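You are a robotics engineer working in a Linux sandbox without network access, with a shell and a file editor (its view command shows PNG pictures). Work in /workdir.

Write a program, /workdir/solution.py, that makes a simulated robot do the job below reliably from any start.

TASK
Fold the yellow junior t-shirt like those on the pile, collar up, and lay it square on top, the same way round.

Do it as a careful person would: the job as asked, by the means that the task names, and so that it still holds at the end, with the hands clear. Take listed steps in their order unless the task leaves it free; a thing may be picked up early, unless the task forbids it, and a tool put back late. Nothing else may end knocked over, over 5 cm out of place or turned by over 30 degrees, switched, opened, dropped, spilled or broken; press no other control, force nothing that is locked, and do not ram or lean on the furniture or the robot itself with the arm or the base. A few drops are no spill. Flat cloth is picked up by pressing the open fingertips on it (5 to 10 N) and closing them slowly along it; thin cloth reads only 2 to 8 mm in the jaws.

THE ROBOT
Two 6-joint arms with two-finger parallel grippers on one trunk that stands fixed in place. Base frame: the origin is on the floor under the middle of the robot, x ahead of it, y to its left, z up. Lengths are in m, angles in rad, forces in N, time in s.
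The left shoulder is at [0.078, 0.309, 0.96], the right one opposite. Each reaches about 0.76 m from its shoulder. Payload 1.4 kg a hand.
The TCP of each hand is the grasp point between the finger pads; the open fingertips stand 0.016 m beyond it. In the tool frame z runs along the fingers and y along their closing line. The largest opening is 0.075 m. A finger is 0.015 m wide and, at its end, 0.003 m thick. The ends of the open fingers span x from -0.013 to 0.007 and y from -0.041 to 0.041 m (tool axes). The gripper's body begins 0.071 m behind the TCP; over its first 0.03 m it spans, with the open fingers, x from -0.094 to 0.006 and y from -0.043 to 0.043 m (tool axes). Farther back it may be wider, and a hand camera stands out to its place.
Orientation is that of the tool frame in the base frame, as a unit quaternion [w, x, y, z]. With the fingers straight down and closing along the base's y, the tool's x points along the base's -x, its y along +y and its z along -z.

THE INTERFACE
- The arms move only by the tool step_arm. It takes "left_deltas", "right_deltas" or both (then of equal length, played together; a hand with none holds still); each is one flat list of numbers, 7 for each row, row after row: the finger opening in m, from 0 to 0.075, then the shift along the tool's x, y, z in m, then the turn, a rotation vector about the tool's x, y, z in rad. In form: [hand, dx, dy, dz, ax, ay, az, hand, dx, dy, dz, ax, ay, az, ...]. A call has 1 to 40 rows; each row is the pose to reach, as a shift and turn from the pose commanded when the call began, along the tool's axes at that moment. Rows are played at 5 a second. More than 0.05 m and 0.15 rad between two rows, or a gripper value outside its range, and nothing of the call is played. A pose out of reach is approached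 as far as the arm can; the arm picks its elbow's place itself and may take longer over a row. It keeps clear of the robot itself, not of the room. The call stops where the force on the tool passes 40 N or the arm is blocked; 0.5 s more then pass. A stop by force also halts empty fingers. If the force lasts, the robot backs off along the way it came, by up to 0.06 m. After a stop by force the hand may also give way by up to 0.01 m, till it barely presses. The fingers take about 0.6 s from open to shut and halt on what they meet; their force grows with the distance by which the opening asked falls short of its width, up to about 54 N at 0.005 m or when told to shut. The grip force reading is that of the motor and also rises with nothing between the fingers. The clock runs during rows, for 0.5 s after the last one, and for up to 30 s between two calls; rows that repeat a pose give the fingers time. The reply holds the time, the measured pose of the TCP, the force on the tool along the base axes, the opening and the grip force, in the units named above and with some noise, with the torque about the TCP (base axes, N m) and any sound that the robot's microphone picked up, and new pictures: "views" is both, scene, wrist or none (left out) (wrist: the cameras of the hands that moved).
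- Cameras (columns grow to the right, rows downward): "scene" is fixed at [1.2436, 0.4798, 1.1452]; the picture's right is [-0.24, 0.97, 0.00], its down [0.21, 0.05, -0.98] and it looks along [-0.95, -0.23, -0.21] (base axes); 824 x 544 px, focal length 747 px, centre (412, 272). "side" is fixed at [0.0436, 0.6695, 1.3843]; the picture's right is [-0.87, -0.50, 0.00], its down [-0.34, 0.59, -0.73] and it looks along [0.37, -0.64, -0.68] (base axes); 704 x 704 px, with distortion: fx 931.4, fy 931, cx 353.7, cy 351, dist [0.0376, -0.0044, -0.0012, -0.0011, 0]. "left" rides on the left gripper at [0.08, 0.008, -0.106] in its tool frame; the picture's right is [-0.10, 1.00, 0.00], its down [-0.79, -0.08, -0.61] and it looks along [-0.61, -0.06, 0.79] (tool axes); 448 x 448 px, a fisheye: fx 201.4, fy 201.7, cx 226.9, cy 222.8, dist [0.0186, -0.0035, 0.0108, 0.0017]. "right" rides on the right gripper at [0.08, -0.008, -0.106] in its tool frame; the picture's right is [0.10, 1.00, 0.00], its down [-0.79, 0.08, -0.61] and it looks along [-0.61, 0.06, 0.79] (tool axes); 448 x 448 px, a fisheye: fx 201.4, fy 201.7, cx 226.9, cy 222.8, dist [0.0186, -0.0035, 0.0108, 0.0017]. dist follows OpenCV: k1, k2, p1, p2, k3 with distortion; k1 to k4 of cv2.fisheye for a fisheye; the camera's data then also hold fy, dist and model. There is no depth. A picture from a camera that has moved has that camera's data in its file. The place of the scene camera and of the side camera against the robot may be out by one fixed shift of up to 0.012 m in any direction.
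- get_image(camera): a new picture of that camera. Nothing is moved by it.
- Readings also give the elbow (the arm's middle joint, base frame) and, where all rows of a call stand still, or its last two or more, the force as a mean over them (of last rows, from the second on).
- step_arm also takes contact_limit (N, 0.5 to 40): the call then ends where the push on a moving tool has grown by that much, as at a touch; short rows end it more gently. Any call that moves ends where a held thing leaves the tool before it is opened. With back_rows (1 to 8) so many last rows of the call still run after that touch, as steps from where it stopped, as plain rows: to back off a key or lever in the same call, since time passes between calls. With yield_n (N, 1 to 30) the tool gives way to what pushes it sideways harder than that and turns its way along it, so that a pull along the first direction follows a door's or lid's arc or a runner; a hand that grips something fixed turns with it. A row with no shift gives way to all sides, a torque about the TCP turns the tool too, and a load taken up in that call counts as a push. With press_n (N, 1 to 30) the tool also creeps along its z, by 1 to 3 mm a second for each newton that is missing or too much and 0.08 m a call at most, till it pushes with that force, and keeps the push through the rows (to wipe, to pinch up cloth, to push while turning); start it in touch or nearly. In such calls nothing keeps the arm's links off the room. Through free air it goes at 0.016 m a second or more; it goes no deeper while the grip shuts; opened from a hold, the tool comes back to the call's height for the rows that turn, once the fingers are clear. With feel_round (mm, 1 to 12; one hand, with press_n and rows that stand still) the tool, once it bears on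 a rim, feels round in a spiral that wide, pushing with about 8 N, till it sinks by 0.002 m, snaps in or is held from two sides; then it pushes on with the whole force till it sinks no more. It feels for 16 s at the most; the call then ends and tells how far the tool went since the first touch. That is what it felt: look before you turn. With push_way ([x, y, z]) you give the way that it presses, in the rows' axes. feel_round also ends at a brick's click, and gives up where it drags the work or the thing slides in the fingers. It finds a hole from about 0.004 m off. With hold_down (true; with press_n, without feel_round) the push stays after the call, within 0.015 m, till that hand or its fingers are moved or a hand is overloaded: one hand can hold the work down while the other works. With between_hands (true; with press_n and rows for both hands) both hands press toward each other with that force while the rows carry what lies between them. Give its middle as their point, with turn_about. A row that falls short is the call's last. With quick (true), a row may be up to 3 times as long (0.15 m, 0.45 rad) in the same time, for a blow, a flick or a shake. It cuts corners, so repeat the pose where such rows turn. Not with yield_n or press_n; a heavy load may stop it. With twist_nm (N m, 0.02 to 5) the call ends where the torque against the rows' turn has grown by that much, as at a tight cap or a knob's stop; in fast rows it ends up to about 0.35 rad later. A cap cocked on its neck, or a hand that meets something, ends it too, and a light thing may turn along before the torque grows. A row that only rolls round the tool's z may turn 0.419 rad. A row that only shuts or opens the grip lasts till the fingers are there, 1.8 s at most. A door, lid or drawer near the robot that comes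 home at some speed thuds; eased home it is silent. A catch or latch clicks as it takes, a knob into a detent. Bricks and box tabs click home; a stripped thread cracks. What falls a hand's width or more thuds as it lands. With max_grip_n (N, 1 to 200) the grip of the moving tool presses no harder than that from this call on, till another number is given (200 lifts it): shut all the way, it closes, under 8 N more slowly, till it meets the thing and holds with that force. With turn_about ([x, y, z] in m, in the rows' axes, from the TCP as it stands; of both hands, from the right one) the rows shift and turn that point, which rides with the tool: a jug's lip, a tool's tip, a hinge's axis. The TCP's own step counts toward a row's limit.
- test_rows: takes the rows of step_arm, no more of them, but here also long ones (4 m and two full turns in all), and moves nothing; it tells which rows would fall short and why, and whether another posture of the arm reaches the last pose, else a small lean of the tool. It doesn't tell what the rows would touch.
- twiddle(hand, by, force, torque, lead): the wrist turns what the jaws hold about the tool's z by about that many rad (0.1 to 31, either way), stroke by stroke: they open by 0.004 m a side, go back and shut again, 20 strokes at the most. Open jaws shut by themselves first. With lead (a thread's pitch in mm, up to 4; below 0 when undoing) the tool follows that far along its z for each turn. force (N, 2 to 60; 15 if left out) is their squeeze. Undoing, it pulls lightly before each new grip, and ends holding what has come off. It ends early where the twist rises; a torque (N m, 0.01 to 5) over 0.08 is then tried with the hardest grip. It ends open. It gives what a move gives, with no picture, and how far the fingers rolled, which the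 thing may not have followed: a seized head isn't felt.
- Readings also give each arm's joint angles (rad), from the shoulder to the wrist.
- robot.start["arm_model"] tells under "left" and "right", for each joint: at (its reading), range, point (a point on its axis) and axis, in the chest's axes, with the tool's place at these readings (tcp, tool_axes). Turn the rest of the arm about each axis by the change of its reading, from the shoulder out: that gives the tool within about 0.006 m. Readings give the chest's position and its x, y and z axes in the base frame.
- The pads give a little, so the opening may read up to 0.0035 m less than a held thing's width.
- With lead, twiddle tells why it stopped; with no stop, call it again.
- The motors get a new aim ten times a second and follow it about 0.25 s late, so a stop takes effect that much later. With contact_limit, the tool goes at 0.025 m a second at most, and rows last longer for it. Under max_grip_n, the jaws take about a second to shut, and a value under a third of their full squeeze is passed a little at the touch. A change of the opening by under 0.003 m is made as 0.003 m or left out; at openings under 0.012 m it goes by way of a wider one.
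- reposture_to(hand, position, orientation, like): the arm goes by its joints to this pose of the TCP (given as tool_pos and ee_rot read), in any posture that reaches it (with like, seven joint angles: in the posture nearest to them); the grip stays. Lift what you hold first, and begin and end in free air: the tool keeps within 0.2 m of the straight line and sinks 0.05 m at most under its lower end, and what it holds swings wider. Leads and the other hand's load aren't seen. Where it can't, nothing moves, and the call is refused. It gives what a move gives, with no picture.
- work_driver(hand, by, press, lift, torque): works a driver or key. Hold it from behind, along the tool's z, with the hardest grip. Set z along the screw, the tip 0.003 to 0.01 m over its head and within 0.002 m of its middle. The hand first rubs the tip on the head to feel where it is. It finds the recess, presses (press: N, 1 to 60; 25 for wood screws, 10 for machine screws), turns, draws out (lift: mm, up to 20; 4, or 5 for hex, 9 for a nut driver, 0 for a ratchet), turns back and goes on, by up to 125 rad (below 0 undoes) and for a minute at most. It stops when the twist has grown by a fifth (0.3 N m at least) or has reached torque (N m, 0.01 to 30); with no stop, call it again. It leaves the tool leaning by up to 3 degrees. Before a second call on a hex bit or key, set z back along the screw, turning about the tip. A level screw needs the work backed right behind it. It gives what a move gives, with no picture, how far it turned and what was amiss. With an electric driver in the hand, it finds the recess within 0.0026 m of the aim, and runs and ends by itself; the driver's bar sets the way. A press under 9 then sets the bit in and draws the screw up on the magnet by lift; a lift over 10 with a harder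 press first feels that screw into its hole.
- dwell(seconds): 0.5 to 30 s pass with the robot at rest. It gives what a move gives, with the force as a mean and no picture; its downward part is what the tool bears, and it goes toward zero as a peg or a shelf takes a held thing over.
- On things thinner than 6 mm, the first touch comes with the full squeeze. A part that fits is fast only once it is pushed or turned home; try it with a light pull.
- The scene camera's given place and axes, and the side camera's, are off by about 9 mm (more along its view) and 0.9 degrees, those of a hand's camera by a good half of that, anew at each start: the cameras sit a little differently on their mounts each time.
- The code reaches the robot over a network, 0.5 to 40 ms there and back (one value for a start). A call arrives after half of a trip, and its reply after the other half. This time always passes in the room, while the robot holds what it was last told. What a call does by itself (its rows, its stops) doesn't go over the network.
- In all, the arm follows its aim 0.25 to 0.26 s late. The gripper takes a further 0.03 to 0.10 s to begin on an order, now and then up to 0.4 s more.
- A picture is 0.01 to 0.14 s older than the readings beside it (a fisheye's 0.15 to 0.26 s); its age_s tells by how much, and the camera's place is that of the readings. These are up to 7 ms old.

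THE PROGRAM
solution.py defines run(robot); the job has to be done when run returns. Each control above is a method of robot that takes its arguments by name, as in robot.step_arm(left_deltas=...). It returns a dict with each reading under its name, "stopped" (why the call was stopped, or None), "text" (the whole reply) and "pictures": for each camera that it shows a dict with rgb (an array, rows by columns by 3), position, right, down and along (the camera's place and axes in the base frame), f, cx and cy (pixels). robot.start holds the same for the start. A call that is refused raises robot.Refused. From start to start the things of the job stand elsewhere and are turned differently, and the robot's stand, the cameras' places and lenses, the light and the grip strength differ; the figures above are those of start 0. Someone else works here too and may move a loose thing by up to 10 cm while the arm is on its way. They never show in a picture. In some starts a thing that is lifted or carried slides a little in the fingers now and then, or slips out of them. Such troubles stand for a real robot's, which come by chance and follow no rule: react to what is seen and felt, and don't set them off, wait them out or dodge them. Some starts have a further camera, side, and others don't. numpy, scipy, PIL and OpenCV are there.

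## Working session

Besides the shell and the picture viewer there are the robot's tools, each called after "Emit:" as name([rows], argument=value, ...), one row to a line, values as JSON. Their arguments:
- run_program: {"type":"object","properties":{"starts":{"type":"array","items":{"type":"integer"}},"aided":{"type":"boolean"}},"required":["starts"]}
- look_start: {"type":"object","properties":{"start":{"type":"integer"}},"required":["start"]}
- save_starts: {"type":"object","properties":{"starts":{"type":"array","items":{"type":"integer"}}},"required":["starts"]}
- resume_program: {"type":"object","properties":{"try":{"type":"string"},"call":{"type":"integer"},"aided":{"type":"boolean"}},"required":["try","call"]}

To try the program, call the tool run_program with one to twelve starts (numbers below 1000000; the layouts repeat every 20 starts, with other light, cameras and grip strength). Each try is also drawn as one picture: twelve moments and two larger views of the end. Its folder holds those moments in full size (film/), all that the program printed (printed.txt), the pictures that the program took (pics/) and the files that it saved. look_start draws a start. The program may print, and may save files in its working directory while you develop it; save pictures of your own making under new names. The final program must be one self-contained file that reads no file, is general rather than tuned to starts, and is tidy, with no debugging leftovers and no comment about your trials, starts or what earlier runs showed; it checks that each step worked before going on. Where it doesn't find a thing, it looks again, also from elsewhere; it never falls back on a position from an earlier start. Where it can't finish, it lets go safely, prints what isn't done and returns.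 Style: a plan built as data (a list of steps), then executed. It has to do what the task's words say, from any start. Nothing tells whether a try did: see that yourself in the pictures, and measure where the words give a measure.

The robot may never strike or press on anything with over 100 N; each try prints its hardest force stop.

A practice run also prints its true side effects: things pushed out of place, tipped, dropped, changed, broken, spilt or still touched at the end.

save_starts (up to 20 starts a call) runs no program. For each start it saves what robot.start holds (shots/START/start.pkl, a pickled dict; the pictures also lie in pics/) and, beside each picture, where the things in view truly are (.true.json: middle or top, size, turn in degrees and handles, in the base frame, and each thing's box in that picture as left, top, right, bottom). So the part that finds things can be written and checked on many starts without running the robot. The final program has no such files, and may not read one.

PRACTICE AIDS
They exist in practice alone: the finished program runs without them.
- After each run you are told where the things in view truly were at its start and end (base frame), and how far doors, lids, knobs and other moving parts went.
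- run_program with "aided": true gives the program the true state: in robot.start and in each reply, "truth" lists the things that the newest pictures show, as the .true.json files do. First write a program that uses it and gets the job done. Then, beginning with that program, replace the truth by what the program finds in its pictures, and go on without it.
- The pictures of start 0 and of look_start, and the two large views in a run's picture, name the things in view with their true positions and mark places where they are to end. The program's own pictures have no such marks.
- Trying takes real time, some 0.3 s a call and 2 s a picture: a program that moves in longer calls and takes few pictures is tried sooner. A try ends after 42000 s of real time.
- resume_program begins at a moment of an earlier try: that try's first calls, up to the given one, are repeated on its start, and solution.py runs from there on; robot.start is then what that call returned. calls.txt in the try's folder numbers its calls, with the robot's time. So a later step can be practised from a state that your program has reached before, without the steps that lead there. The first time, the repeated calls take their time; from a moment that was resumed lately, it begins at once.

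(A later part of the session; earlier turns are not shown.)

View /workdir/v/hands0.png

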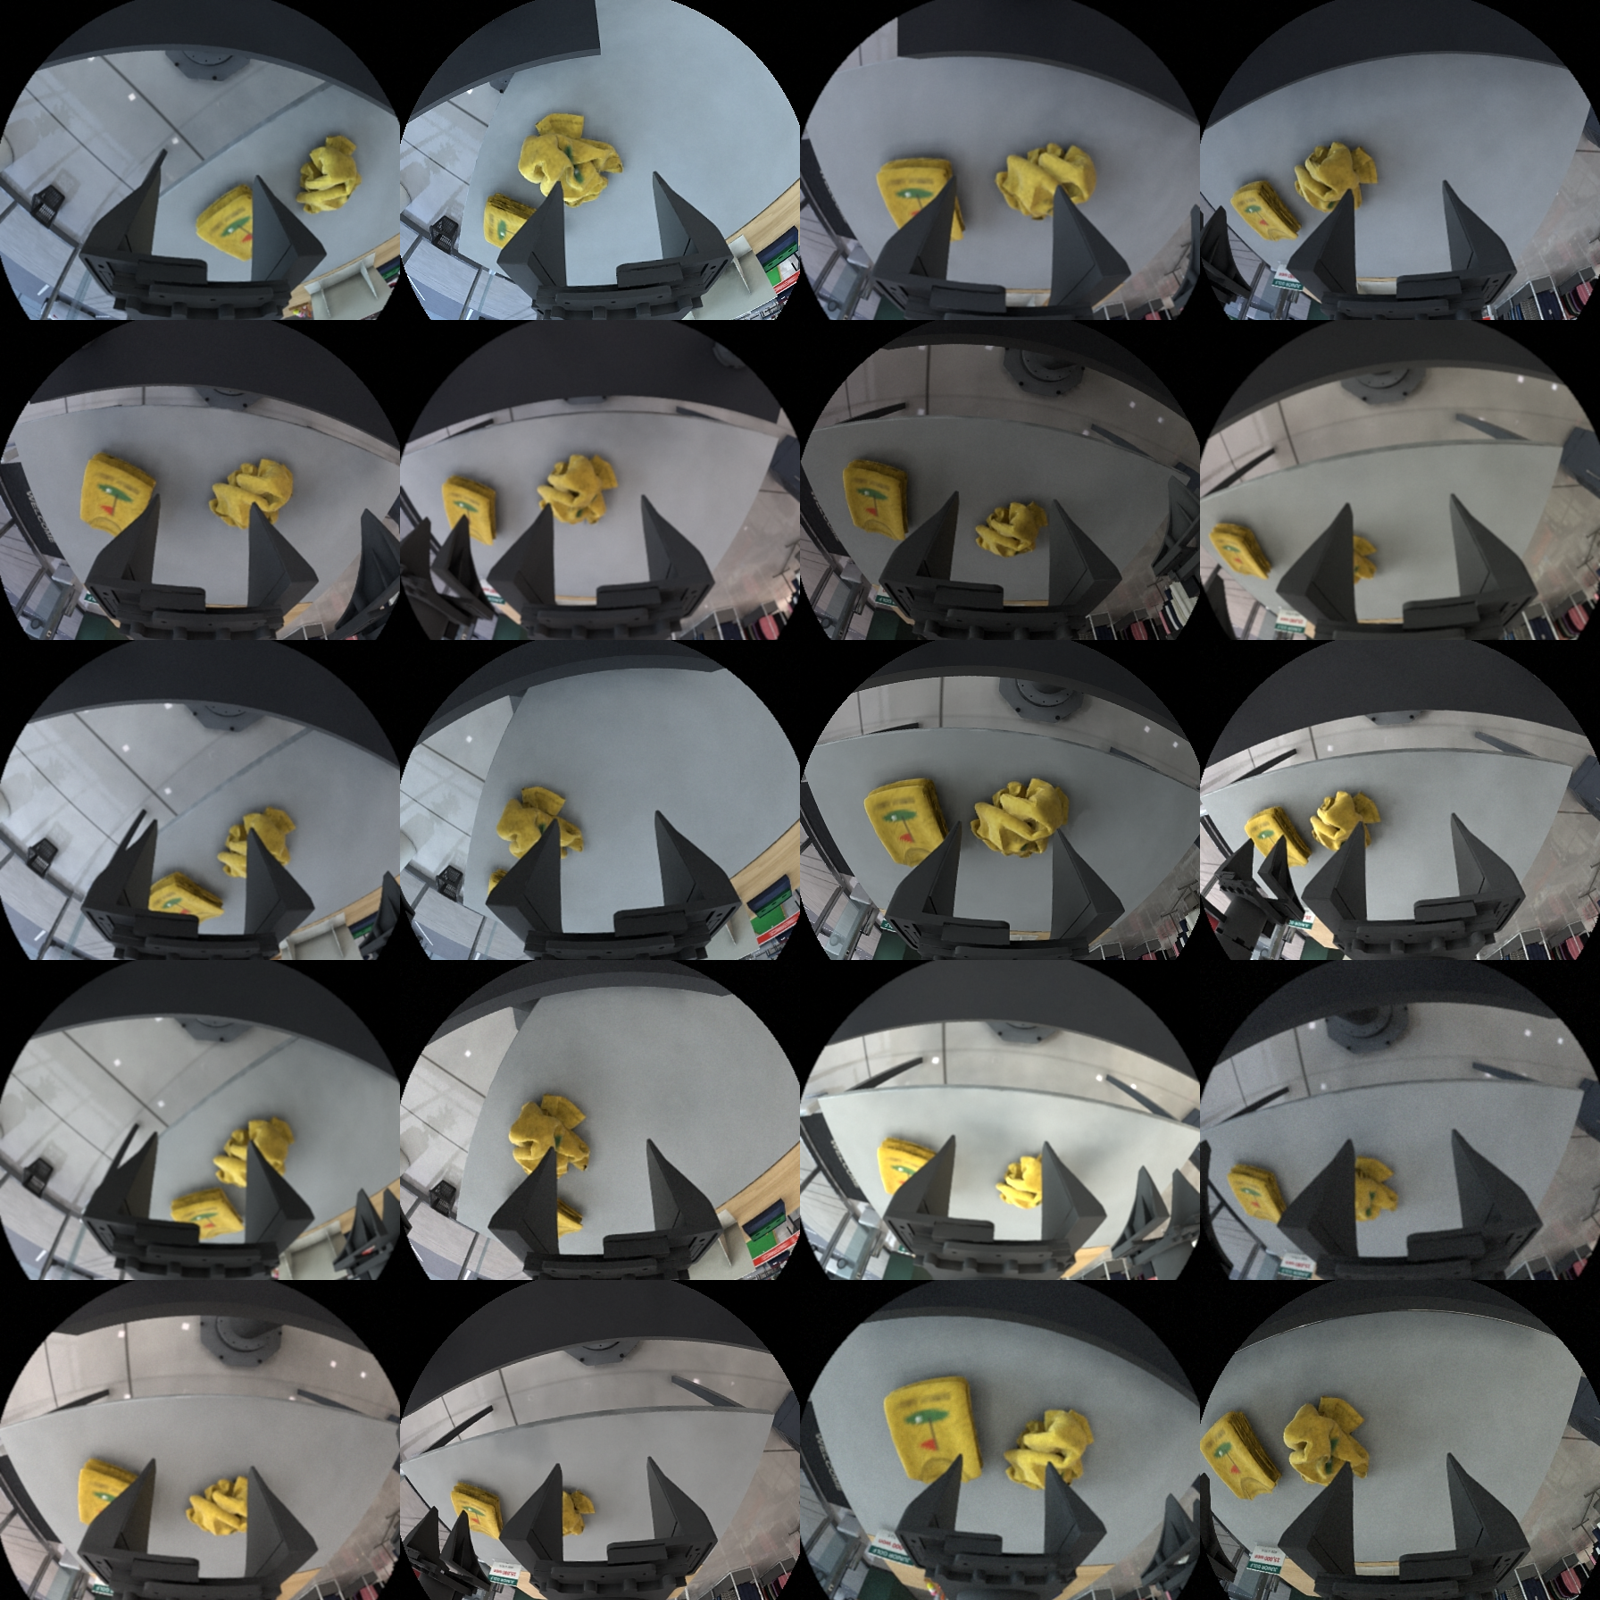

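```bash
cd /workdir; cat > solution.py <<'EOF'
import time, os, sys, pickle
import numpy as np
from scipy.spatial.transform import Rotation as Rot

def quat_R(q): return Rot.from_quat([q[1],q[2],q[3],q[0]]).as_matrix()
DOWN=np.diag([-1.,1,-1])
def run(robot):
    print(os.getcwd(), os.listdir('.'), os.cpu_count(), os.path.exists('/workdir/dev'))
    print([a for a in dir(robot) if not a.startswith('__')])
    st=robot.start
    print(st['truth'])
    cmd={h:[np.array(st[h+'_tool_pos']),quat_R(st[h+'_ee_rot'])] for h in('left','right')}
    def go(h,p,R,g,n=None,**kw):
        p0,R0=cmd[h]
        d=R0.T@(np.array(p)-p0); r=Rot.from_matrix(R0.T@R).as_rotvec()
        n=n or int(max(1,np.ceil(np.linalg.norm(d)/0.045),np.ceil(np.linalg.norm(r)/0.14)))
        rows=[]
        for i in range(1,n+1): rows+=[g,*(d*i/n),*(r*i/n)]
        t=time.time()
        o=robot.step_arm(**{h+'_deltas':[float(x) for x in rows]},**kw)
        print('--- real',round(time.time()-t,2),'rows',n,'to',np.round(p,4))
        print(o['text'])
        cmd[h]=[np.array(p,float),R]
        return o
    sh=[t for t in st['truth'] if t['name'].startswith('yellow')][0] if isinstance(st['truth'],list) else [t for t in st['truth']['things'] if t['name'].startswith('yellow')][0]
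    c=np.array(sh['centre'])
    go('right',[c[0],c[1],0.9],DOWN,0.075,views='both')
    go('right',[c[0],c[1],0.79],DOWN,0.075,views='wrist')
    go('right',[c[0],c[1],0.79],DOWN,0.0,n=4,views='wrist')
    go('right',[c[0],c[1],0.97],DOWN,0.0,views='both')
    R=Rot.from_euler('y',-60,degrees=True).as_matrix()@DOWN
    o=go('right',[c[0]+.03,c[1],1.25],R,0.0,views='both')
    print(o.get('truth'))
    t=time.time(); o=robot.dwell(seconds=2); print('dwell',time.time()-t)
    t=time.time(); o=robot.get_image(camera='left'); print('img',time.time()-t, o.keys())
EOF
```

```text
(no output)
```

Emit:
run_program(starts=[16], aided=true)

```text
start 16: the program ran to its end; ended at 11 s after 7 calls; force stops 0; side effects: junior tee is still touched; picture: runs/002_start16/film.png
truly, at the start (base frame, m): yellow junior t-shirt middle [0.409, -0.032, 0.77], its own corners (two of the hem, then the upper outer ends) [[0.375, -0.045, 0.742], [0.421, -0.053, 0.742], [0.47, -0.1, 0.741], [0.378, 0.058, 0.741]], the middle of its top edge [0.466, 0.0, 0.741], 21% lying open; folded yellow t-shirt middle [0.485, -0.338, 0.792], turned -94.0 degrees; folded yellow t-shirt middle [0.484, -0.34, 0.771], turned -92.0 degrees; folded yellow t-shirt middle [0.49, -0.347, 0.75], turned -95.0 degrees
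truly, at the end (base frame, m): yellow junior t-shirt middle [0.47, -0.036, 1.127], its own corners (two of the hem, then the upper outer ends) [[0.512, -0.09, 1.02], [0.515, -0.047, 1.13], [0.545, -0.054, 1.101], [0.471, -0.048, 0.939]], the middle of its top edge [0.495, 0.001, 1.088], 13% lying open

right_joint angles: [0.593, 0.937, 0.0, 1.189, 1.009, 1.567, 0.593]
right_elbow: [0.253, -0.17, 1.1161]
right joints allow a turn about the tool's z of: [1.396, -2.793]
chest position: [0.0001, -0.0, 0.9601]
chest axes: [[1.0, 0.0, 0.0], [0.0, 1.0, 0.0], [0.0, 0.0, 1.0]]
--- real 11.03 rows 4 to [ 0.409 -0.032  0.97 ]
clock: 6.6
left_tool_pos: [0.2919, 0.164, 1.0039]
left_ee_rot: [0.0, -0.001, 1.0, 0.0]
left_force: [-0.6, 0.1, 0.6]
left_torque: [0.02, 0.01, 0.0]
left_opening: 0.075
left_finger_force: 0.0
left_joint angles: [0.457, 0.138, 0.0, 1.583, 1.421, 1.571, 0.459]
left_elbow: [0.1111, 0.2749, 1.2211]
right_tool_pos: [0.4173, -0.0278, 0.9388]
right_ee_rot: [0.024, -0.001, 1.0, 0.017]
right_force: [-2.9, -2.0, -1.3]
right_torque: [0.18, -0.13, 0.01]
right_opening: 0.008
right_finger_force: 29.2
right_joint angles: [0.595, 0.888, 0.0, 0.707, 1.489, 1.567, 0.592]
right_elbow: [0.246, -0.1741, 1.1272]
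right hand out of reach, approached as far as the arm can: row 4 (row 4: joint 4 at its end (1 is at the shoulder); short by 0.033 m and 0.0 rad)
right joints allow a turn about the tool's z of: [1.396, 0.0]
chest position: [0.0001, -0.0, 0.9601]
chest axes: [[1.0, 0.0, 0.0], [0.0, 1.0, 0.0], [0.0, 0.0, 1.0]]
--- real 20.98 rows 8 to [ 0.439 -0.032  1.25 ]
clock: 8.8
left_tool_pos: [0.2919, 0.164, 1.0039]
left_ee_rot: [0.0, -0.001, 1.0, 0.0]
left_force: [0.0, -0.5, 0.2]
left_torque: [-0.02, 0.01, 0.02]
left_opening: 0.075
left_finger_force: 0.0
left_joint angles: [0.457, 0.138, 0.0, 1.583, 1.421, 1.571, 0.459]
left_elbow: [0.1111, 0.2749, 1.2211]
right_tool_pos: [0.4343, -0.0358, 1.2139]
right_ee_rot: [0.491, -0.001, 0.871, 0.0]
right_force: [-1.3, -1.2, -2.7]
right_torque: [0.09, 0.0, -0.01]
right_opening: 0.008
right_finger_force: 28.7
right_joint angles: [0.803, 0.565, 0.0, 0.309, 1.412, 2.231, 0.489]
right_elbow: [0.1721, -0.184, 1.183]
right joints allow a turn about the tool's z of: [0.175, 0.0]
chest position: [0.0001, -0.0, 0.9601]
chest axes: [[1.0, 0.0, 0.0], [0.0, 1.0, 0.0], [0.0, 0.0, 1.0]]
[{'name': 'yellow junior t-shirt', 'centre': [0.471, -0.036, 1.126], 'corners': [[0.453, 0.063, 1.063], [0.402, -0.03, 1.122], [0.508, -0.111, 1.16], [0.545, 0.002, 1.138]], 'top_z': 1.24, 'own_corners': [[0.527, -0.089, 1.032], [0.514, -0.048, 1.128], [0.546, -0.058, 1.099], [0.469, -0.047, 0.937]], 'lies_open': 0.12, 'neck': [0.493, -0.001, 1.086]}]
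dwell 15.586239337921143
img 0.8243958950042725 dict_keys(['stopped', 'text', 'taken', 'truth', 'pictures'])
```

```bash
cd /workdir; ls -R runs/002_start16; grep -v -e '^left' -e chest runs/002_start16/printed.txt | head -60; cat runs/002_start16/calls.txt | cut -c1-200
```

```text
runs/002_start16:
calls.txt
film
film.png
pics
printed.txt
solution.py

runs/002_start16/film:
00_0s.png
01_0s.png
02_1s.png
03_1s.png
04_1s.png
05_7s.png
06_7s.png
07_9s.png
08_9s.png
09_9s.png
10_11s.png
11_11s.png

runs/002_start16/pics:
000_left.json
000_left.png
000_right.json
000_right.png
000_scene.json
000_scene.png
000_side.json
000_side.png
001_right.json
001_right.png
001_scene.json
001_scene.png
002_right.json
002_right.png
003_right.json
003_right.png
004_right.json
004_right.png
004_scene.json
004_scene.png
005_right.json
005_right.png
005_scene.json
005_scene.png
007_left.json
007_left.png
/workdir/runs/002_start16 ['.link', 'solution.py', 'printed.txt', 'pics'] 2 True
['Refused', '_answer', '_n', 'start']
[{'name': 'yellow junior t-shirt', 'centre': [0.409, -0.032, 0.77], 'corners': [[0.378, 0.072, 0.745], [0.313, -0.045, 0.755], [0.479, -0.121, 0.75], [0.514, 0.02, 0.747]], 'top_z': 0.843, 'own_corners': [[0.375, -0.045, 0.742], [0.421, -0.053, 0.742], [0.47, -0.1, 0.741], [0.378, 0.058, 0.741]], 'lies_open': 0.21, 'neck': [0.466, 0.0, 0.741]}, {'name': 'folded yellow t-shirt', 'centre': [0.485, -0.338, 0.792], 'size': [0.189, 0.229, 0.021], 'yaw': -94.0, 'tilt': 0, 'foot_top_z': [0.782, 0.802]}, {'name': 'folded yellow t-shirt', 'centre': [0.484, -0.34, 0.771], 'size': [0.189, 0.229, 0.021], 'yaw': -92.0, 'tilt': 0, 'foot_top_z': [0.758, 0.783]}, {'name': 'folded yellow t-shirt', 'centre': [0.49, -0.347, 0.75], 'size': [0.189, 0.229, 0.021], 'yaw': -95.0, 'tilt': 0, 'foot_top_z':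 [0.738, 0.762]}]
--- real 1.85 rows 4 to [ 0.409 -0.032  0.9  ]
clock: 1.4
right_tool_pos: [0.4098, -0.0347, 0.9036]
right_ee_rot: [0.002, 0.0, 1.0, 0.006]
right_force: [-5.9, -5.1, -2.2]
right_torque: [0.07, -0.03, 0.03]
right_opening: 0.075
right_finger_force: 0.0
right_joint angles: [0.59, 0.862, 0.0, 0.899, 1.37, 1.564, 0.59]
right_elbow: [0.243, -0.1769, 1.1319]
right joints allow a turn about the tool's z of: [1.396, -2.793]
--- real 3.56 rows 3 to [ 0.409 -0.032  0.79 ]
clock: 2.5
right_tool_pos: [0.4106, -0.0328, 0.8013]
right_ee_rot: [0.004, 0.001, 1.0, 0.008]
right_force: [1.6, 1.5, 2.7]
right_torque: [-0.02, 0.04, 0.02]
right_opening: 0.075
right_finger_force: 0.0
right_joint angles: [0.592, 0.932, 0.0, 1.182, 1.011, 1.564, 0.593]
right_elbow: [0.2519, -0.17, 1.1171]
right joints allow a turn about the tool's z of: [1.396, -2.793]
--- real 20.79 rows 4 to [ 0.409 -0.032  0.79 ]
clock: 5.2
right_tool_pos: [0.4089, -0.0344, 0.7977]
right_ee_rot: [0.002, 0.0, 1.0, 0.004]
right_force: [-1.9, -1.2, 0.6]
right_mean force: [-1.2, -0.96, 1.12]
right_torque: [0.01, -0.02, -0.01]
right_opening: 0.008
right_finger_force: 29.2
right_joint angles: [0.593, 0.937, 0.0, 1.189, 1.009, 1.567, 0.593]
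right_elbow: [0.253, -0.17, 1.1161]
right joints allow a turn about the tool's z of: [1.396, -2.793]
--- real 11.03 rows 4 to [ 0.409 -0.032  0.97 ]
clock: 6.6
right_tool_pos: [0.4173, -0.0278, 0.9388]
right_ee_rot: [0.024, -0.001, 1.0, 0.017]
right_force: [-2.9, -2.0, -1.3]
right_torque: [0.18, -0.13, 0.01]
right_opening: 0.008
right_finger_force: 29.2
right_joint angles: [0.595, 0.888, 0.0, 0.707, 1.489, 1.567, 0.592]
right_elbow: [0.246, -0.1741, 1.1272]
right hand out of reach, approached as far as the arm can: row 4 (row 4: joint 4 at its end (1 is at the shoulder); short by 0.033 m and 0.0 rad)
right joints allow a turn about the tool's z of: [1.396, 0.0]
--- real 20.98 rows 8 to [ 0.439 -0.032  1.25 ]
clock: 8.8
right_tool_pos: [0.4343, -0.0358, 1.2139]
right_ee_rot: [0.491, -0.001, 0.871, 0.0]
right_force: [-1.3, -1.2, -2.7]
right_torque: [0.09, 0.0, -0.01]
right_opening: 0.008
right_finger_force: 28.7
right_joint angles: [0.803, 0.565, 0.0, 0.309, 1.412, 2.231, 0.489]
right_elbow: [0.1721, -0.184, 1.183]
right joints allow a turn about the tool's z of: [0.175, 0.0]
1 1.4 s step_arm
2 2.5 s step_arm
3 5.2 s step_arm
4 6.6 s step_arm
5 8.8 s step_arm
6 11.4 s dwell
7 11.4 s get_image
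```

View /workdir/runs/002_start16/film.png

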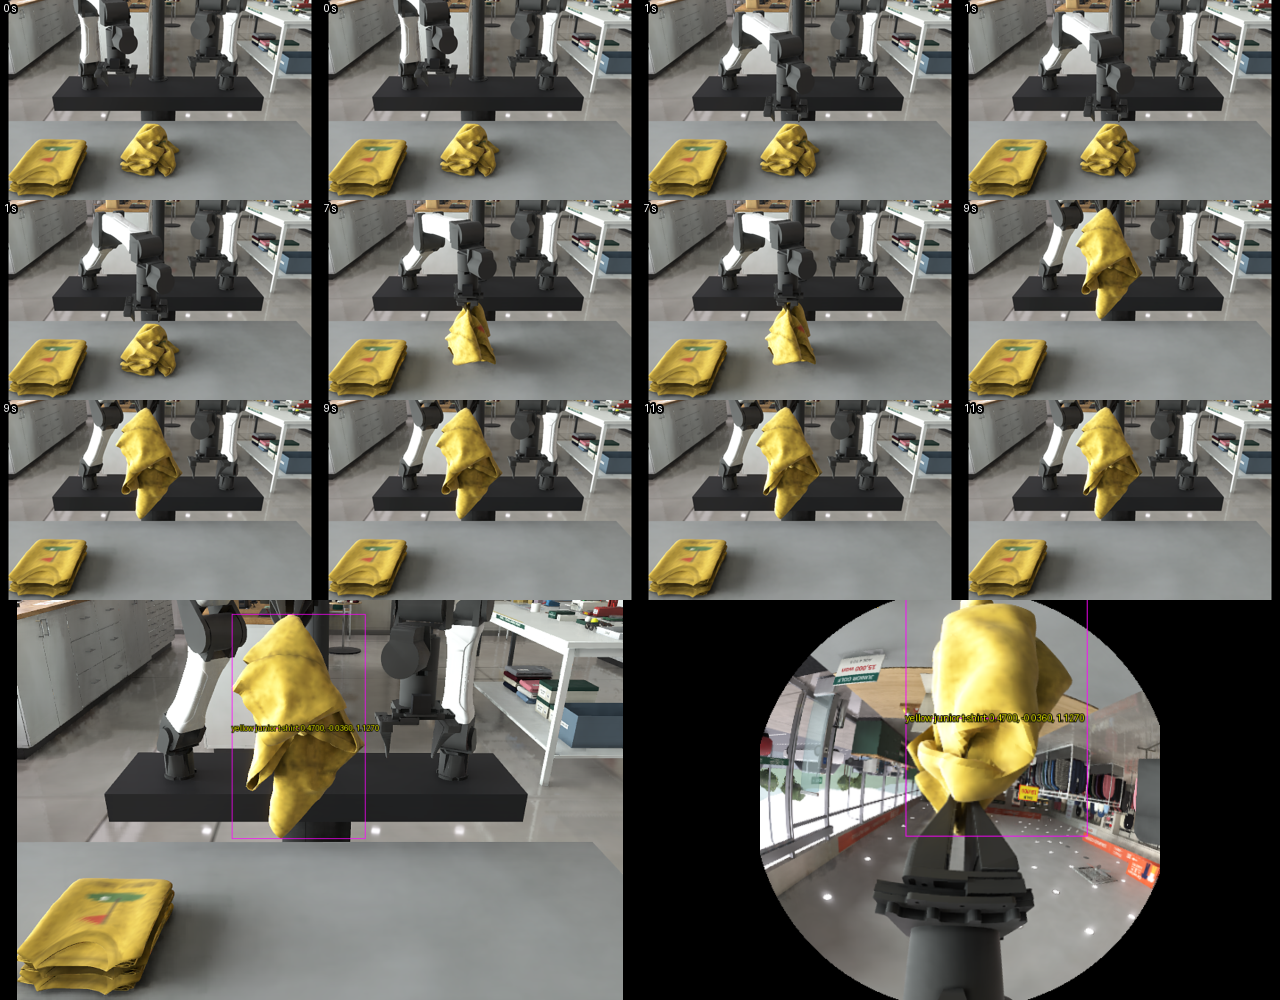

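```bash
cd /workdir; cat > dev/geo.py <<'EOF'
import numpy as np, cv2, json, pickle, glob
from PIL import Image
def project(cam, P):
    P=np.asarray(P,float)
    d=P-np.asarray(cam['position'])
    x=d@np.asarray(cam['right']); y=d@np.asarray(cam['down']); z=d@np.asarray(cam['along'])
    f=cam['f']; fy=cam.get('fy',f)
    if cam.get('model')=='fisheye':
        r=np.hypot(x,y)+1e-12; th=np.arctan2(r,z); k=cam['dist']; t2=th*th
        td=th*(1+t2*(k[0]+t2*(k[1]+t2*(k[2]+t2*k[3]))))
        u=cam['cx']+f*td*x/r; v=cam['cy']+fy*td*y/r
        ok=th<1.13
    else:
        zz=np.maximum(z,1e-3); a=x/zz; b=y/zz
        ok=(z>0.01)&(a*a+b*b<1.2)
        if 'dist' in cam:
            k1,k2,p1,p2,k3=cam['dist']; r2=a*a+b*b; s=1+r2*(k1+r2*(k2+r2*k3))
            a,b=a*s+2*p1*a*b+p2*(r2+2*a*a), b*s+p1*(r2+2*b*b)+2*p2*a*b
        u=cam['cx']+f*a; v=cam['cy']+fy*b
    return np.stack([u,v],-1),ok
def load(path):
    cam=json.load(open(path[:-4]+'.json')); cam['rgb']=np.array(Image.open(path).convert('RGB')); return cam
def ortho(cam,z=0.74,xr=(0,1.0),yr=(-0.7,0.7),res=0.002):
    xs=np.arange(xr[1],xr[0],-res); ys=np.arange(yr[1],yr[0],-res)
    X,Y=np.meshgrid(xs,ys,indexing='ij')
    uv,ok=project(cam,np.stack([X,Y,np.full_like(X,z)],-1))
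    uv[~ok]=-10
    return cv2.remap(cam['rgb'],uv[...,0].astype('f4'),uv[...,1].astype('f4'),cv2.INTER_LINEAR)
def grid(im,xr,yr,res,step=0.1,col=(255,0,255)):
    im=im.copy()
    for x in np.arange(np.ceil(xr[0]/step)*step,xr[1]+1e-6,step):
        for y in np.arange(np.ceil(yr[0]/step)*step,yr[1]+1e-6,step):
            cv2.drawMarker(im,(int(round((yr[1]-y)/res)),int(round((xr[1]-x)/res))),col,cv2.MARKER_CROSS,5,1)
        cv2.putText(im,'%.1f'%x,(2,int((xr[1]-x)/res)+4),0,0.35,(255,255,255),1)
    for y in np.arange(np.ceil(yr[0]/step)*step,yr[1]+1e-6,step):
        cv2.putText(im,'%.1f'%y,(int((yr[1]-y)/res)-10,10),0,0.35,(255,255,255),1)
    return im
def sheet(ims,cols,path,size=None):
    if size: ims=[cv2.resize(i,(size,int(round(size*i.shape[0]/i.shape[1]))),interpolation=cv2.INTER_AREA if i.shape[1]>size else cv2.INTER_CUBIC) for i in ims]
    h=max(i.shape[0] for i in ims); w=max(i.shape[1] for i in ims)
    W=np.zeros((h*((len(ims)+cols-1)//cols),w*cols,3),np.uint8)
    for k,i in enumerate(ims):
        if i.ndim==2: i=np.dstack([i]*3)
        W[k//cols*h:k//cols*h+i.shape[0],k%cols*w:k%cols*w+i.shape[1]]=i
    Image.fromarray(W).save(path)
EOF
cd dev; python3 -c "
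from geo import *
ims=[]
xr=(-0.1,1.1);yr=(-0.9,0.9);res=0.0045
for s in range(20):
    L=[ortho(load(f'../shots/{s}/pics/000_{c}.png'),0.738,xr,yr,res) for c in ['left','right']]
    im=np.maximum(L[0],L[1])
    im=grid(im,xr,yr,res,0.2)
    for y in (.3,-.3): cv2.circle(im,(int((yr[1]-y)/res),int((xr[1]-.06)/res)),int(.6/res),(255,0,0),1)
    cv2.putText(im,str(s),(30,40),0,0.8,(0,255,0),2)
    ims.append(im)
sheet(ims,4,'../v/tables.png')
"
```

```text
(no output)
```

View /workdir/v/tables.png

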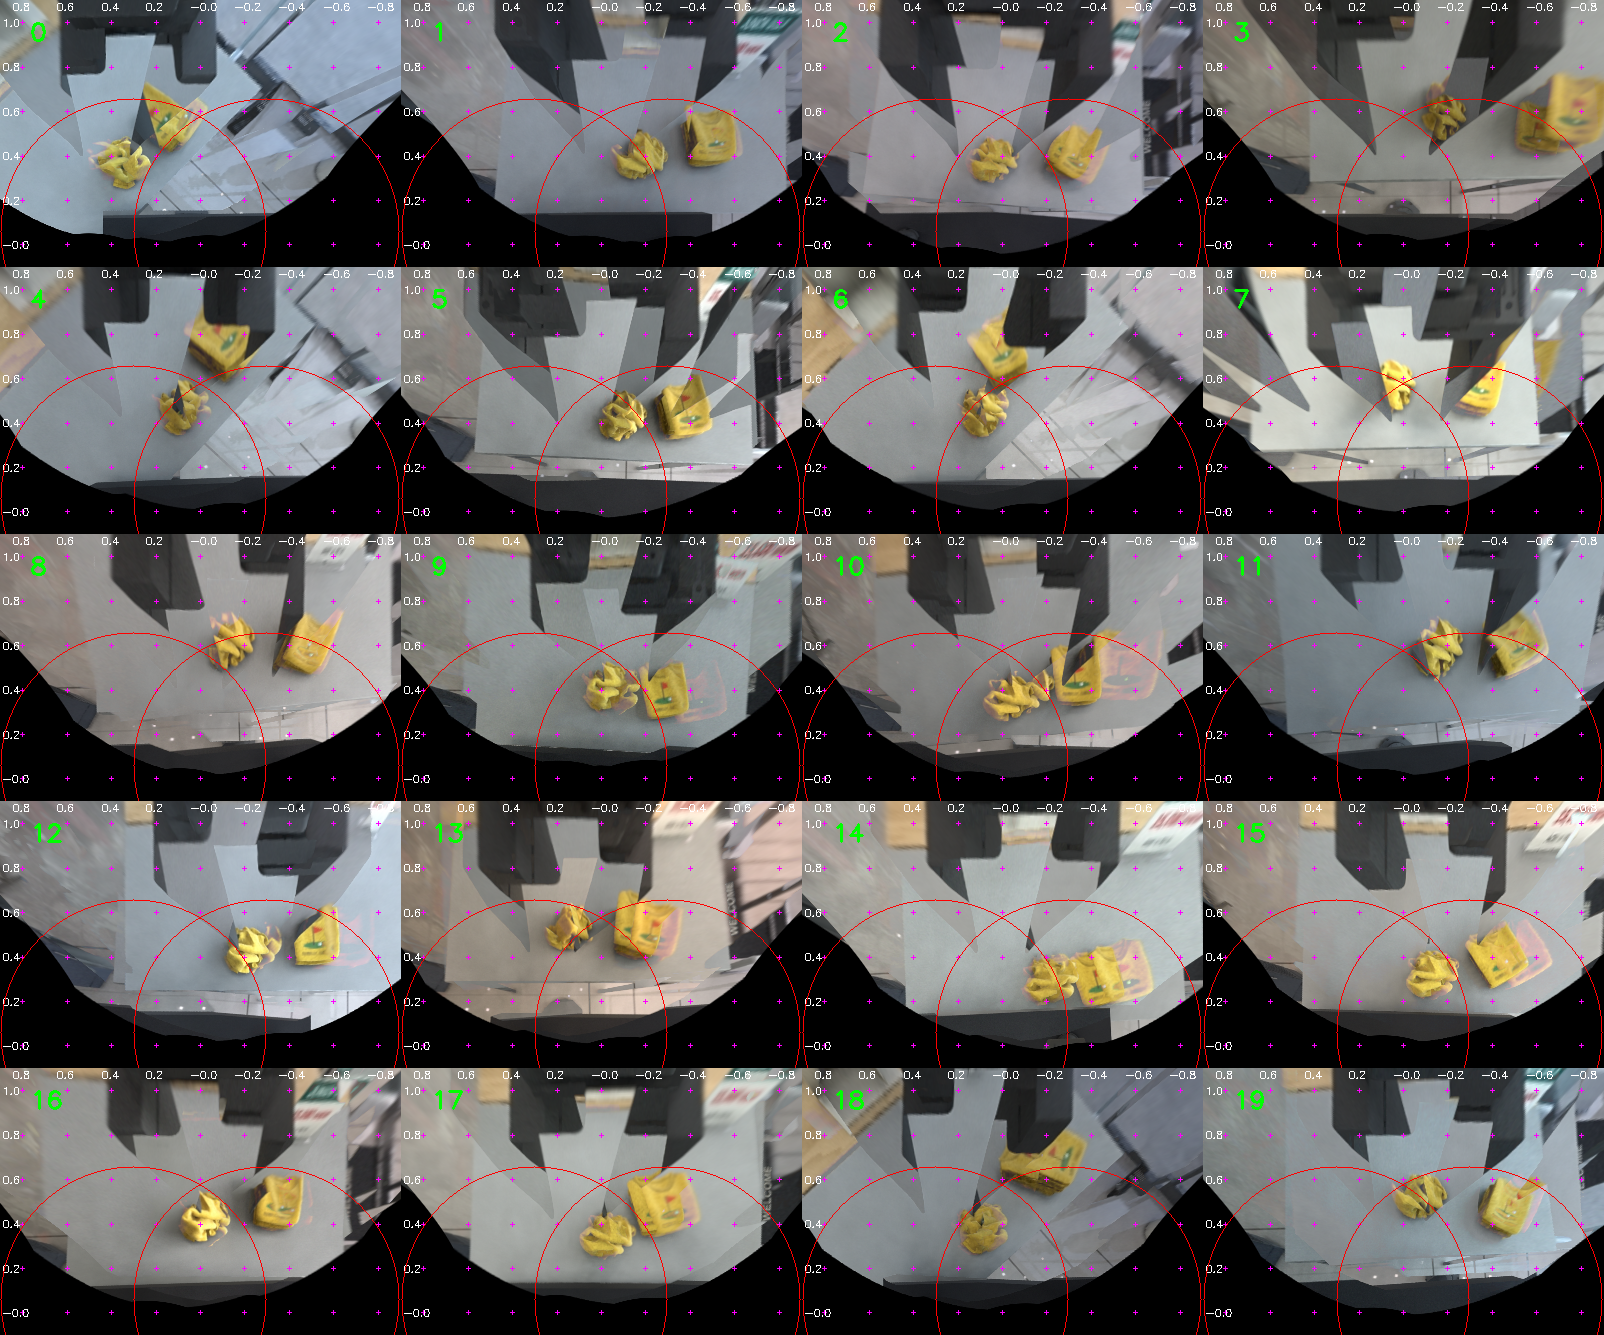

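```bash
cd /workdir
cat > dev/arm.py <<'EOF'
import time, numpy as np
from scipy.spatial.transform import Rotation as Rot, Slerp
DOWN=np.diag([-1.,1,-1])
BASE={'left':np.array([0.06,0.3,0.96]),'right':np.array([0.06,-0.3,0.96])}
HANDS=('left','right')
L1,L2,BEND,L3,TCP=0.264,0.2522,0.24,0.0739,np.array([0.0437,0,0.1665])
def quat_R(q): return Rot.from_quat([q[1],q[2],q[3],q[0]]).as_matrix()
def rz(a): c,s=np.cos(a),np.sin(a); return np.array([[c,-s,0],[s,c,0],[0,0,1.]])
def ry(a): c,s=np.cos(a),np.sin(a); return np.array([[c,0,s],[0,1.,0],[-s,0,c]])
def rx(a): c,s=np.cos(a),np.sin(a); return np.array([[1.,0,0],[0,c,-s],[0,s,c]])
rad=np.radians
def ori(yaw=0,tilt=0,toward=None):
    """fingers down with the camera behind (seen along yaw), then the tips swung by tilt toward the heading 'toward'"""
    toward=yaw if toward is None else toward
    return rz(toward)@ry(-tilt)@rz(yaw-toward)@DOWN
def ik(hand,p,R):
    """joints (heading, shoulder, elbow, pitch, yaw, roll) and margin; vectorised"""
    p=np.asarray(p,float); R=np.asarray(R)
    W=p-R@TCP-BASE[hand]
    hd=np.arctan2(W[...,1],W[...,0]); c,s=np.cos(hd),np.sin(hd)
    z=R[...,2]
    zr=z[...,0]*c+z[...,1]*s; zl=-z[...,0]*s+z[...,1]*c
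    pitch=np.arctan2(zr,z[...,2])%(2*np.pi); yaw=np.arcsin(np.clip(zl,-1,1))
    ax=np.stack([np.cos(pitch)*c,np.cos(pitch)*s,-np.sin(pitch)],-1)
    roll=np.arctan2(-(R[...,1]*ax).sum(-1),(R[...,0]*ax).sum(-1))
    r=np.hypot(W[...,0],W[...,1])-0.02-L3*np.sin(pitch); h=W[...,2]-L3*np.cos(pitch)
    d=np.hypot(r,h)
    e=np.arccos(np.clip((d*d-L1*L1-L2*L2)/(2*L1*L2),-1,1))
    q2=np.arctan2(r,h)-np.arctan2(L2*np.sin(e),L1+L2*np.cos(e)); q4=e+BEND; q5=pitch-q2-q4
    q=np.stack([hd,q2,q4,q5,yaw,roll],-1)
    m=np.minimum.reduce([(L1+L2-d)*8,2.059-q2,q2+1.5,3.054-q4,1.536-abs(q5),1.536-abs(yaw),2.059-abs(roll),2.5-abs(hd)])
    return q,m
def fk(hand,q):
    hd,q2,q4,q5,yaw,roll=q
    R=rz(hd); p=BASE[hand]+R@[0.02,0,0]
    R=R@ry(q2); p=p+R@[0,0,L1]
    p=p+R@ry(q4-BEND)@[0,0,L2]; R=R@ry(q4+q5); p=p+R@[0,0,L3]
    R=R@rx(-yaw)@rz(roll)
    return p+R@TCP,R
def heading(hand,p): return np.arctan2(p[1]-BASE[hand][1],p[0]-BASE[hand][0])
def lean(hand,p,yaw,least=0,margin=0.08):
    """least outward tilt that reaches p"""
    hd=heading(hand,p)
    T=np.arange(least,rad(110),rad(1.5))
    Rs=np.array([ori(yaw,t,hd) for t in T]); m=ik(hand,np.array(p),Rs)[1]
    k=np.argmax(m>margin) if (m>margin).any() else np.argmax(m)
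    return Rs[k]
class Rig:
    def __init__(s,robot,verbose=True):
        s.robot=robot; s.verbose=verbose; s.last=robot.start; s.n=0
        s.cmd={h:s.pose(h) for h in HANDS}
        s.g={h:(robot.start[h+'_opening'] if robot.start[h+'_finger_force']<5 else 0.0) for h in HANDS}
    def pose(s,h): return np.array(s.last[h+'_tool_pos']),quat_R(s.last[h+'_ee_rot'])
    def send(s,rows,tag='',**kw):
        """rows: {hand:[(p,R,g)]}"""
        a={}
        for h,rs in rows.items():
            p0,R0=s.cmd[h]; flat=[]
            for p,R,g in rs: flat+=[g,*(R0.T@(p-p0)),*Rot.from_matrix(R0.T@R).as_rotvec()]
            a[h+'_deltas']=[float(x) for x in flat]
        t=time.time(); o=s.robot.step_arm(**a,**kw); s.last=o; s.n+=1
        for h,rs in rows.items():
            s.cmd[h]=(np.array(rs[-1][0]),rs[-1][1]); s.g[h]=rs[-1][2]
            if o['stopped'] or (h+' hand out of reach') in o['text'] or 'press_n' in kw: s.cmd[h]=s.pose(h)
        if s.verbose:
            print(f"[{s.n}] {tag} t={o['clock']} real={time.time()-t:.0f} rows={len(rs)} stop={o['stopped']}")
            for h,rs in rows.items():
                p,R=s.pose(h)
                print('    ',h,p.round(3),'err',((p-rs[-1][0])*1000).round(0),'rot %.1f'%np.degrees(Rot.from_matrix(R.T@rs[-1][1]).magnitude()),'F',o.get(h+'_mean force',o[h+'_force']),'open',o[h+'_opening'],o[h+'_finger_force'])
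            for l in o['text'].split('\n'):
                if not any(k in l for k in ('_tool_pos','_ee_rot','_force','_torque','_opening','_joint angles','_elbow','chest ','clock:','joints allow','_mean force')): print('     !',l)
            s.truth()
        return o
    def truth(s):
        for t in s.last.get('truth') or []:
            if t['name'].startswith('yellow'): print('      T own',t['own_corners'],'neck',t['neck'],'open',t['lies_open'],'top',t['top_z']); return t
    def path(s,way,speed=0.22,turn=0.7,hold=0,tag='',**kw):
        """way: {hand:[(p,R,g)...]} waypoints (equal counts); R may be a function of p; None keeps"""
        cur={h:(*s.cmd[h],s.g[h]) for h in way}; rows={h:[] for h in way}
        for i in range(len(next(iter(way.values())))):
            nxt={}; n=1
            for h in way:
                p,R,g=way[h][i]; p0,R0,g0=cur[h]
                p=p0 if p is None else np.array(p,float); R=R0 if R is None else R; g=g0 if g is None else g
                nxt[h]=(p,R,g)
                n=max(n,np.linalg.norm(p-p0)/(speed/5),Rot.from_matrix(R0.T@R).magnitude()/(turn/5))
            n=int(np.ceil(n-1e-6))
            for h in way:
                (p0,R0,g0),(p,R,g)=cur[h],nxt[h]; rv=Rot.from_matrix(R0.T@R).as_rotvec()
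                for k in range(1,n+1): rows[h].append((p0+(p-p0)*k/n,R0@Rot.from_rotvec(rv*k/n).as_matrix(),g))
            cur=nxt
        for h in way: rows[h]+=[rows[h][-1]]*hold
        N=len(next(iter(rows.values()))); views=kw.pop('views','none')
        for a in range(0,N,40):
            o=s.send({h:r[a:a+40] for h,r in rows.items()},tag,views=views if a+40>=N else 'none',**kw)
        return o
    def go(s,h,p=None,R=None,g=None,**kw): return s.path({h:[(p,R,g)]},**kw)
    def go2(s,l,r,**kw): return s.path({'left':[l],'right':[r]},**kw)
    def shot(s,*cams):
        out=[]
        for c in cams:
            try: o=s.robot.get_image(camera=c); out.append(o['pictures'][c])
            except s.robot.Refused as e: print('refused',e)
        return out
    def things(s):
        T=s.last.get('truth') or []
        sh=[t for t in T if t['name'].startswith('yellow')]; pl=sorted([t for t in T if t['name'].startswith('folded')],key=lambda t:-t['centre'][2])
        return (sh[0] if sh else None),(pl[0] if pl else None)
EOF
cd dev; python3 -c "
from arm import *
import pickle
np.set_printoptions(precision=3,suppress=True)
for s in (0,3,12):
  d=pickle.load(open(f'../shots/{s}/start.pkl','rb'))
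  for h in HANDS:
    p,R=np.array(d[h+'_tool_pos']),quat_R(d[h+'_ee_rot'])
    q,m=ik(h,p,R); print(h,q,m,d[h+'_joint angles']); p2,R2=fk(h,q); print(p2-p,abs(R2-R).max())
print(ik('right',[0.4343, -0.0358, 1.2139],quat_R([0.491, -0.001, 0.871, 0.0])),'[0.803, 0.565, 0.0, 0.309, 1.412, 2.231, 0.489]')
q=[.3,.5,1.2,.4,.5,-.7]; print(ik('left',*fk('left',q)))
"
cat > ../solution.py <<'EOF'
import sys; sys.path.insert(0,'/workdir/dev')
from arm import *
def run(robot):
    r=Rig(robot); sh,pl=r.things(); c=np.array(sh['centre']); pc=np.array(pl['centre'])
    r.go2(([0.25,0.35,0.95],ori(0),0.075),([c[0]+.02,c[1],0.89],ori(0),0.075),views='wrist')
    r.go('right',[c[0]-.03,c[1]-.03,0.89],ori(rad(30),rad(-10)),views='wrist')
    r.go('right',[c[0]+.07,c[1],0.88],ori(0,rad(-10)),views='wrist')
    r.go('right',[c[0]+.04,c[1]-.04,0.88],ori(rad(100)),views='wrist')
    r.go('right',[pc[0]+.05,pc[1],0.88],ori(rad(0)),views='wrist')
    r.go('right',[pc[0]+.07,pc[1],0.86],ori(rad(90)),views='wrist')
    r.go('left',[c[0]+.02,c[1]+.03,0.88],ori(rad(-100)),views='wrist')
    r.go('left',[c[0]+.06,c[1]+.03,0.88],ori(rad(-140)),views='wrist')
    r.shot('side')
EOF
```

```text
left [0.453 0.074 1.746 1.319 0.001 0.451] 0.21693296473300028 [-0.452, 0.075, 0.0, 1.745, 1.318, 1.573, -0.45]
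[-0.  0.  0.] 2.220446049250313e-16
right [ 0.936  0.641  0.971  1.524 -0.005  0.93 ] 0.012325845960494686 [0.935, 0.642, 0.0, 0.97, 1.524, 1.576, 0.929]
[ 0.  0. -0.] 2.220446049250313e-16
left [-0.82   0.394  1.339  1.396  0.007 -0.814] 0.14027975126228776 [0.819, 0.396, 0.0, 1.339, 1.396, 1.578, 0.815]
[ 0. -0.  0.] 5.551115123125783e-16
right [0.226 0.167 1.506 1.486 0.008 0.224] 0.050350473010787544 [0.227, 0.168, 0.0, 1.506, 1.484, 1.564, 0.225]
[0. 0. 0.] 2.220446049250313e-16
left [-0.836  0.424  1.299  1.408  0.006 -0.828] 0.1283781898729639 [0.834, 0.426, 0.0, 1.295, 1.408, 1.578, 0.829]
[-0.  0.  0.] 5.551115123125783e-16
right [ 0.009  0.056  1.618  1.464  0.008 -0.001] 0.07249106415293549 [0.009, 0.059, 0.0, 1.616, 1.464, 1.562, -0.002]
[0. 0. 0.] 4.440892098500626e-16
(array([ 0.804,  0.569,  0.303,  1.416, -0.663,  0.491]), np.float64(0.0020440888430579562)) [0.803, 0.565, 0.0, 0.309, 1.412, 2.231, 0.489]
(array([ 0.3,  0.5,  1.2,  0.4,  0.5, -0.7]), np.float64(0.4664063858768386))
```

Emit:
run_program(starts=[16], aided=true)

```text
start 16: the program ran to its end; ended at 17 s after 9 calls; force stops 0; side effects: none; picture: runs/003_start16/film.png
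truly, at the start (base frame, m): yellow junior t-shirt middle [0.409, -0.032, 0.77], its own corners (two of the hem, then the upper outer ends) [[0.375, -0.045, 0.742], [0.421, -0.053, 0.742], [0.47, -0.1, 0.741], [0.378, 0.058, 0.741]], the middle of its top edge [0.466, 0.0, 0.741], 21% lying open; folded yellow t-shirt middle [0.485, -0.338, 0.792], turned -94.0 degrees; folded yellow t-shirt middle [0.484, -0.34, 0.771], turned -92.0 degrees; folded yellow t-shirt middle [0.49, -0.347, 0.75], turned -95.0 degrees
truly, at the end (base frame, m): yellow junior t-shirt middle [0.409, -0.032, 0.77], its own corners (two of the hem, then the upper outer ends) [[0.375, -0.045, 0.742], [0.421, -0.053, 0.742], [0.47, -0.1, 0.741], [0.378, 0.058, 0.741]], the middle of its top edge [0.466, 0.0, 0.741], 21% lying open; folded yellow t-shirt middle [0.485, -0.338, 0.792], turned -94.0 degrees; folded yellow t-shirt middle [0.484, -0.34, 0.771], turned -92.0 degrees; folded yellow t-shirt middle [0.49, -0.347, 0.75], turned -95.0 degrees; junior price sign middle [0.85, -0.47, 0.805], turned -90.0 degrees
891] err [ 1. -5.  1.] rot 0.5 F [-8.6, -5.1, -2.4] open 0.075 0.1
      T own [[0.375, -0.045, 0.742], [0.421, -0.053, 0.742], [0.47, -0.1, 0.741], [0.378, 0.058, 0.741]] neck [0.466, 0.0, 0.741] open 0.21 top 0.843
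[2]  t=3.0 real=1 rows=4 stop=None
     right [ 0.381 -0.062  0.883] err [ 2. -0. -7.] rot 0.8 F [-1.4, -0.9, -0.5] open 0.075 0.0
      T own [[0.375, -0.045, 0.742], [0.421, -0.053, 0.742], [0.47, -0.1, 0.741], [0.378, 0.058, 0.741]] neck [0.466, 0.0, 0.741] open 0.21 top 0.843
[3]  t=3.7 real=1 rows=4 stop=None
     right [ 0.394 -0.054  0.891] err [-85. -22.  11.] rot 28.0 F [-4.7, -3.9, -1.2] open 0.075 0.0
     ! right hand out of reach, approached as far as the arm can: row 1 (row 1: joint 4 at its end (1 is at the shoulder); short by 0.017 m and 0.087 rad)
      T own [[0.375, -0.045, 0.742], [0.421, -0.053, 0.742], [0.47, -0.1, 0.741], [0.378, 0.058, 0.741]] neck [0.466, 0.0, 0.741] open 0.21 top 0.843
[4]  t=6.3 real=2 rows=10 stop=None
     right [ 0.441 -0.08   0.87 ] err [ -8.  -8. -10.] rot 3.9 F [6.8, 4.8, 1.3] open 0.075 0.0
      T own [[0.375, -0.045, 0.742], [0.421, -0.053, 0.742], [0.47, -0.1, 0.741], [0.378, 0.058, 0.741]] neck [0.466, 0.0, 0.741] open 0.21 top 0.843
[5]  t=9.2 real=2 rows=13 stop=None
     right [ 0.53  -0.318  0.873] err [-5. 20. -7.] rot 10.1 F [-2.2, 0.2, -2.9] open 0.075 0.0
     ! right hand out of reach, approached as far as the arm can: row 12 (row 12: joint 4 at its end (1 is at the shoulder); short by 0.008 m and 0.035 rad)
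      T own [[0.375, -0.045, 0.742], [0.421, -0.053, 0.742], [0.47, -0.1, 0.741], [0.378, 0.058, 0.741]] neck [0.466, 0.0, 0.741] open 0.21 top 0.843
[6]  t=11.7 real=2 rows=10 stop=None
     right [ 0.535 -0.34   0.854] err [-20.  -2.  -6.] rot 5.8 F [6.1, 0.0, 0.6] open 0.075 0.1
      T own [[0.375, -0.045, 0.742], [0.421, -0.053, 0.742], [0.47, -0.1, 0.741], [0.378, 0.058, 0.741]] neck [0.466, 0.0, 0.741] open 0.21 top 0.843
[7]  t=14.9 real=2 rows=13 stop=None
     left [0.427 0.003 0.884] err [-2.  5.  4.] rot 0.8 F [-7.7, 6.7, -1.8] open 0.075 0.0
      T own [[0.375, -0.045, 0.742], [0.421, -0.053, 0.742], [0.47, -0.1, 0.741], [0.378, 0.058, 0.741]] neck [0.466, 0.0, 0.741] open 0.21 top 0.843
[8]  t=16.6 real=2 rows=5 stop=None
     left [ 0.466 -0.004  0.884] err [-3. -2.  4.] rot 0.6 F [-6.8, 5.0, -2.6] open 0.075 0.0
      T own [[0.375, -0.045, 0.742], [0.421, -0.053, 0.742], [0.47, -0.1, 0.741], [0.378, 0.058, 0.741]] neck [0.466, 0.0, 0.741] open 0.21 top 0.843
```

```bash
cd /workdir; cat > dev/show.py <<'EOF'
#!/usr/bin/env python3
"""show.py RUN pattern cols size -> v/s.png"""
import sys,glob,re; sys.path.insert(0,'/workdir/dev')
from geo import *
run=sorted(glob.glob('/workdir/runs/*'))[-1] if sys.argv[1]=='-' else glob.glob(f'/workdir/runs/{int(sys.argv[1]):03d}_*')[0]
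fs=[f for f in sorted(glob.glob(run+'/pics/*.png')) if re.search(sys.argv[2],f.split('/')[-1])]
ims=[]
for f in fs:
    im=np.array(Image.open(f).convert('RGB'))
    if len(sys.argv)>5 and im.shape[0]==448: im=im[:int(sys.argv[5])]
    im=im.copy(); cv2.putText(im,f.split('/')[-1][:-4],(5,18),0,0.6,(255,0,255),2); ims.append(im)
sheet(ims,int(sys.argv[3]),'/workdir/v/s.png',int(sys.argv[4])); print(run,len(fs))
EOF
chmod +x dev/show.py; dev/show.py - '00[1-4]_right|00[5-6]_right|00[78]_left|009' 3 600 330
```

```text
/workdir/runs/003_start16 6
```

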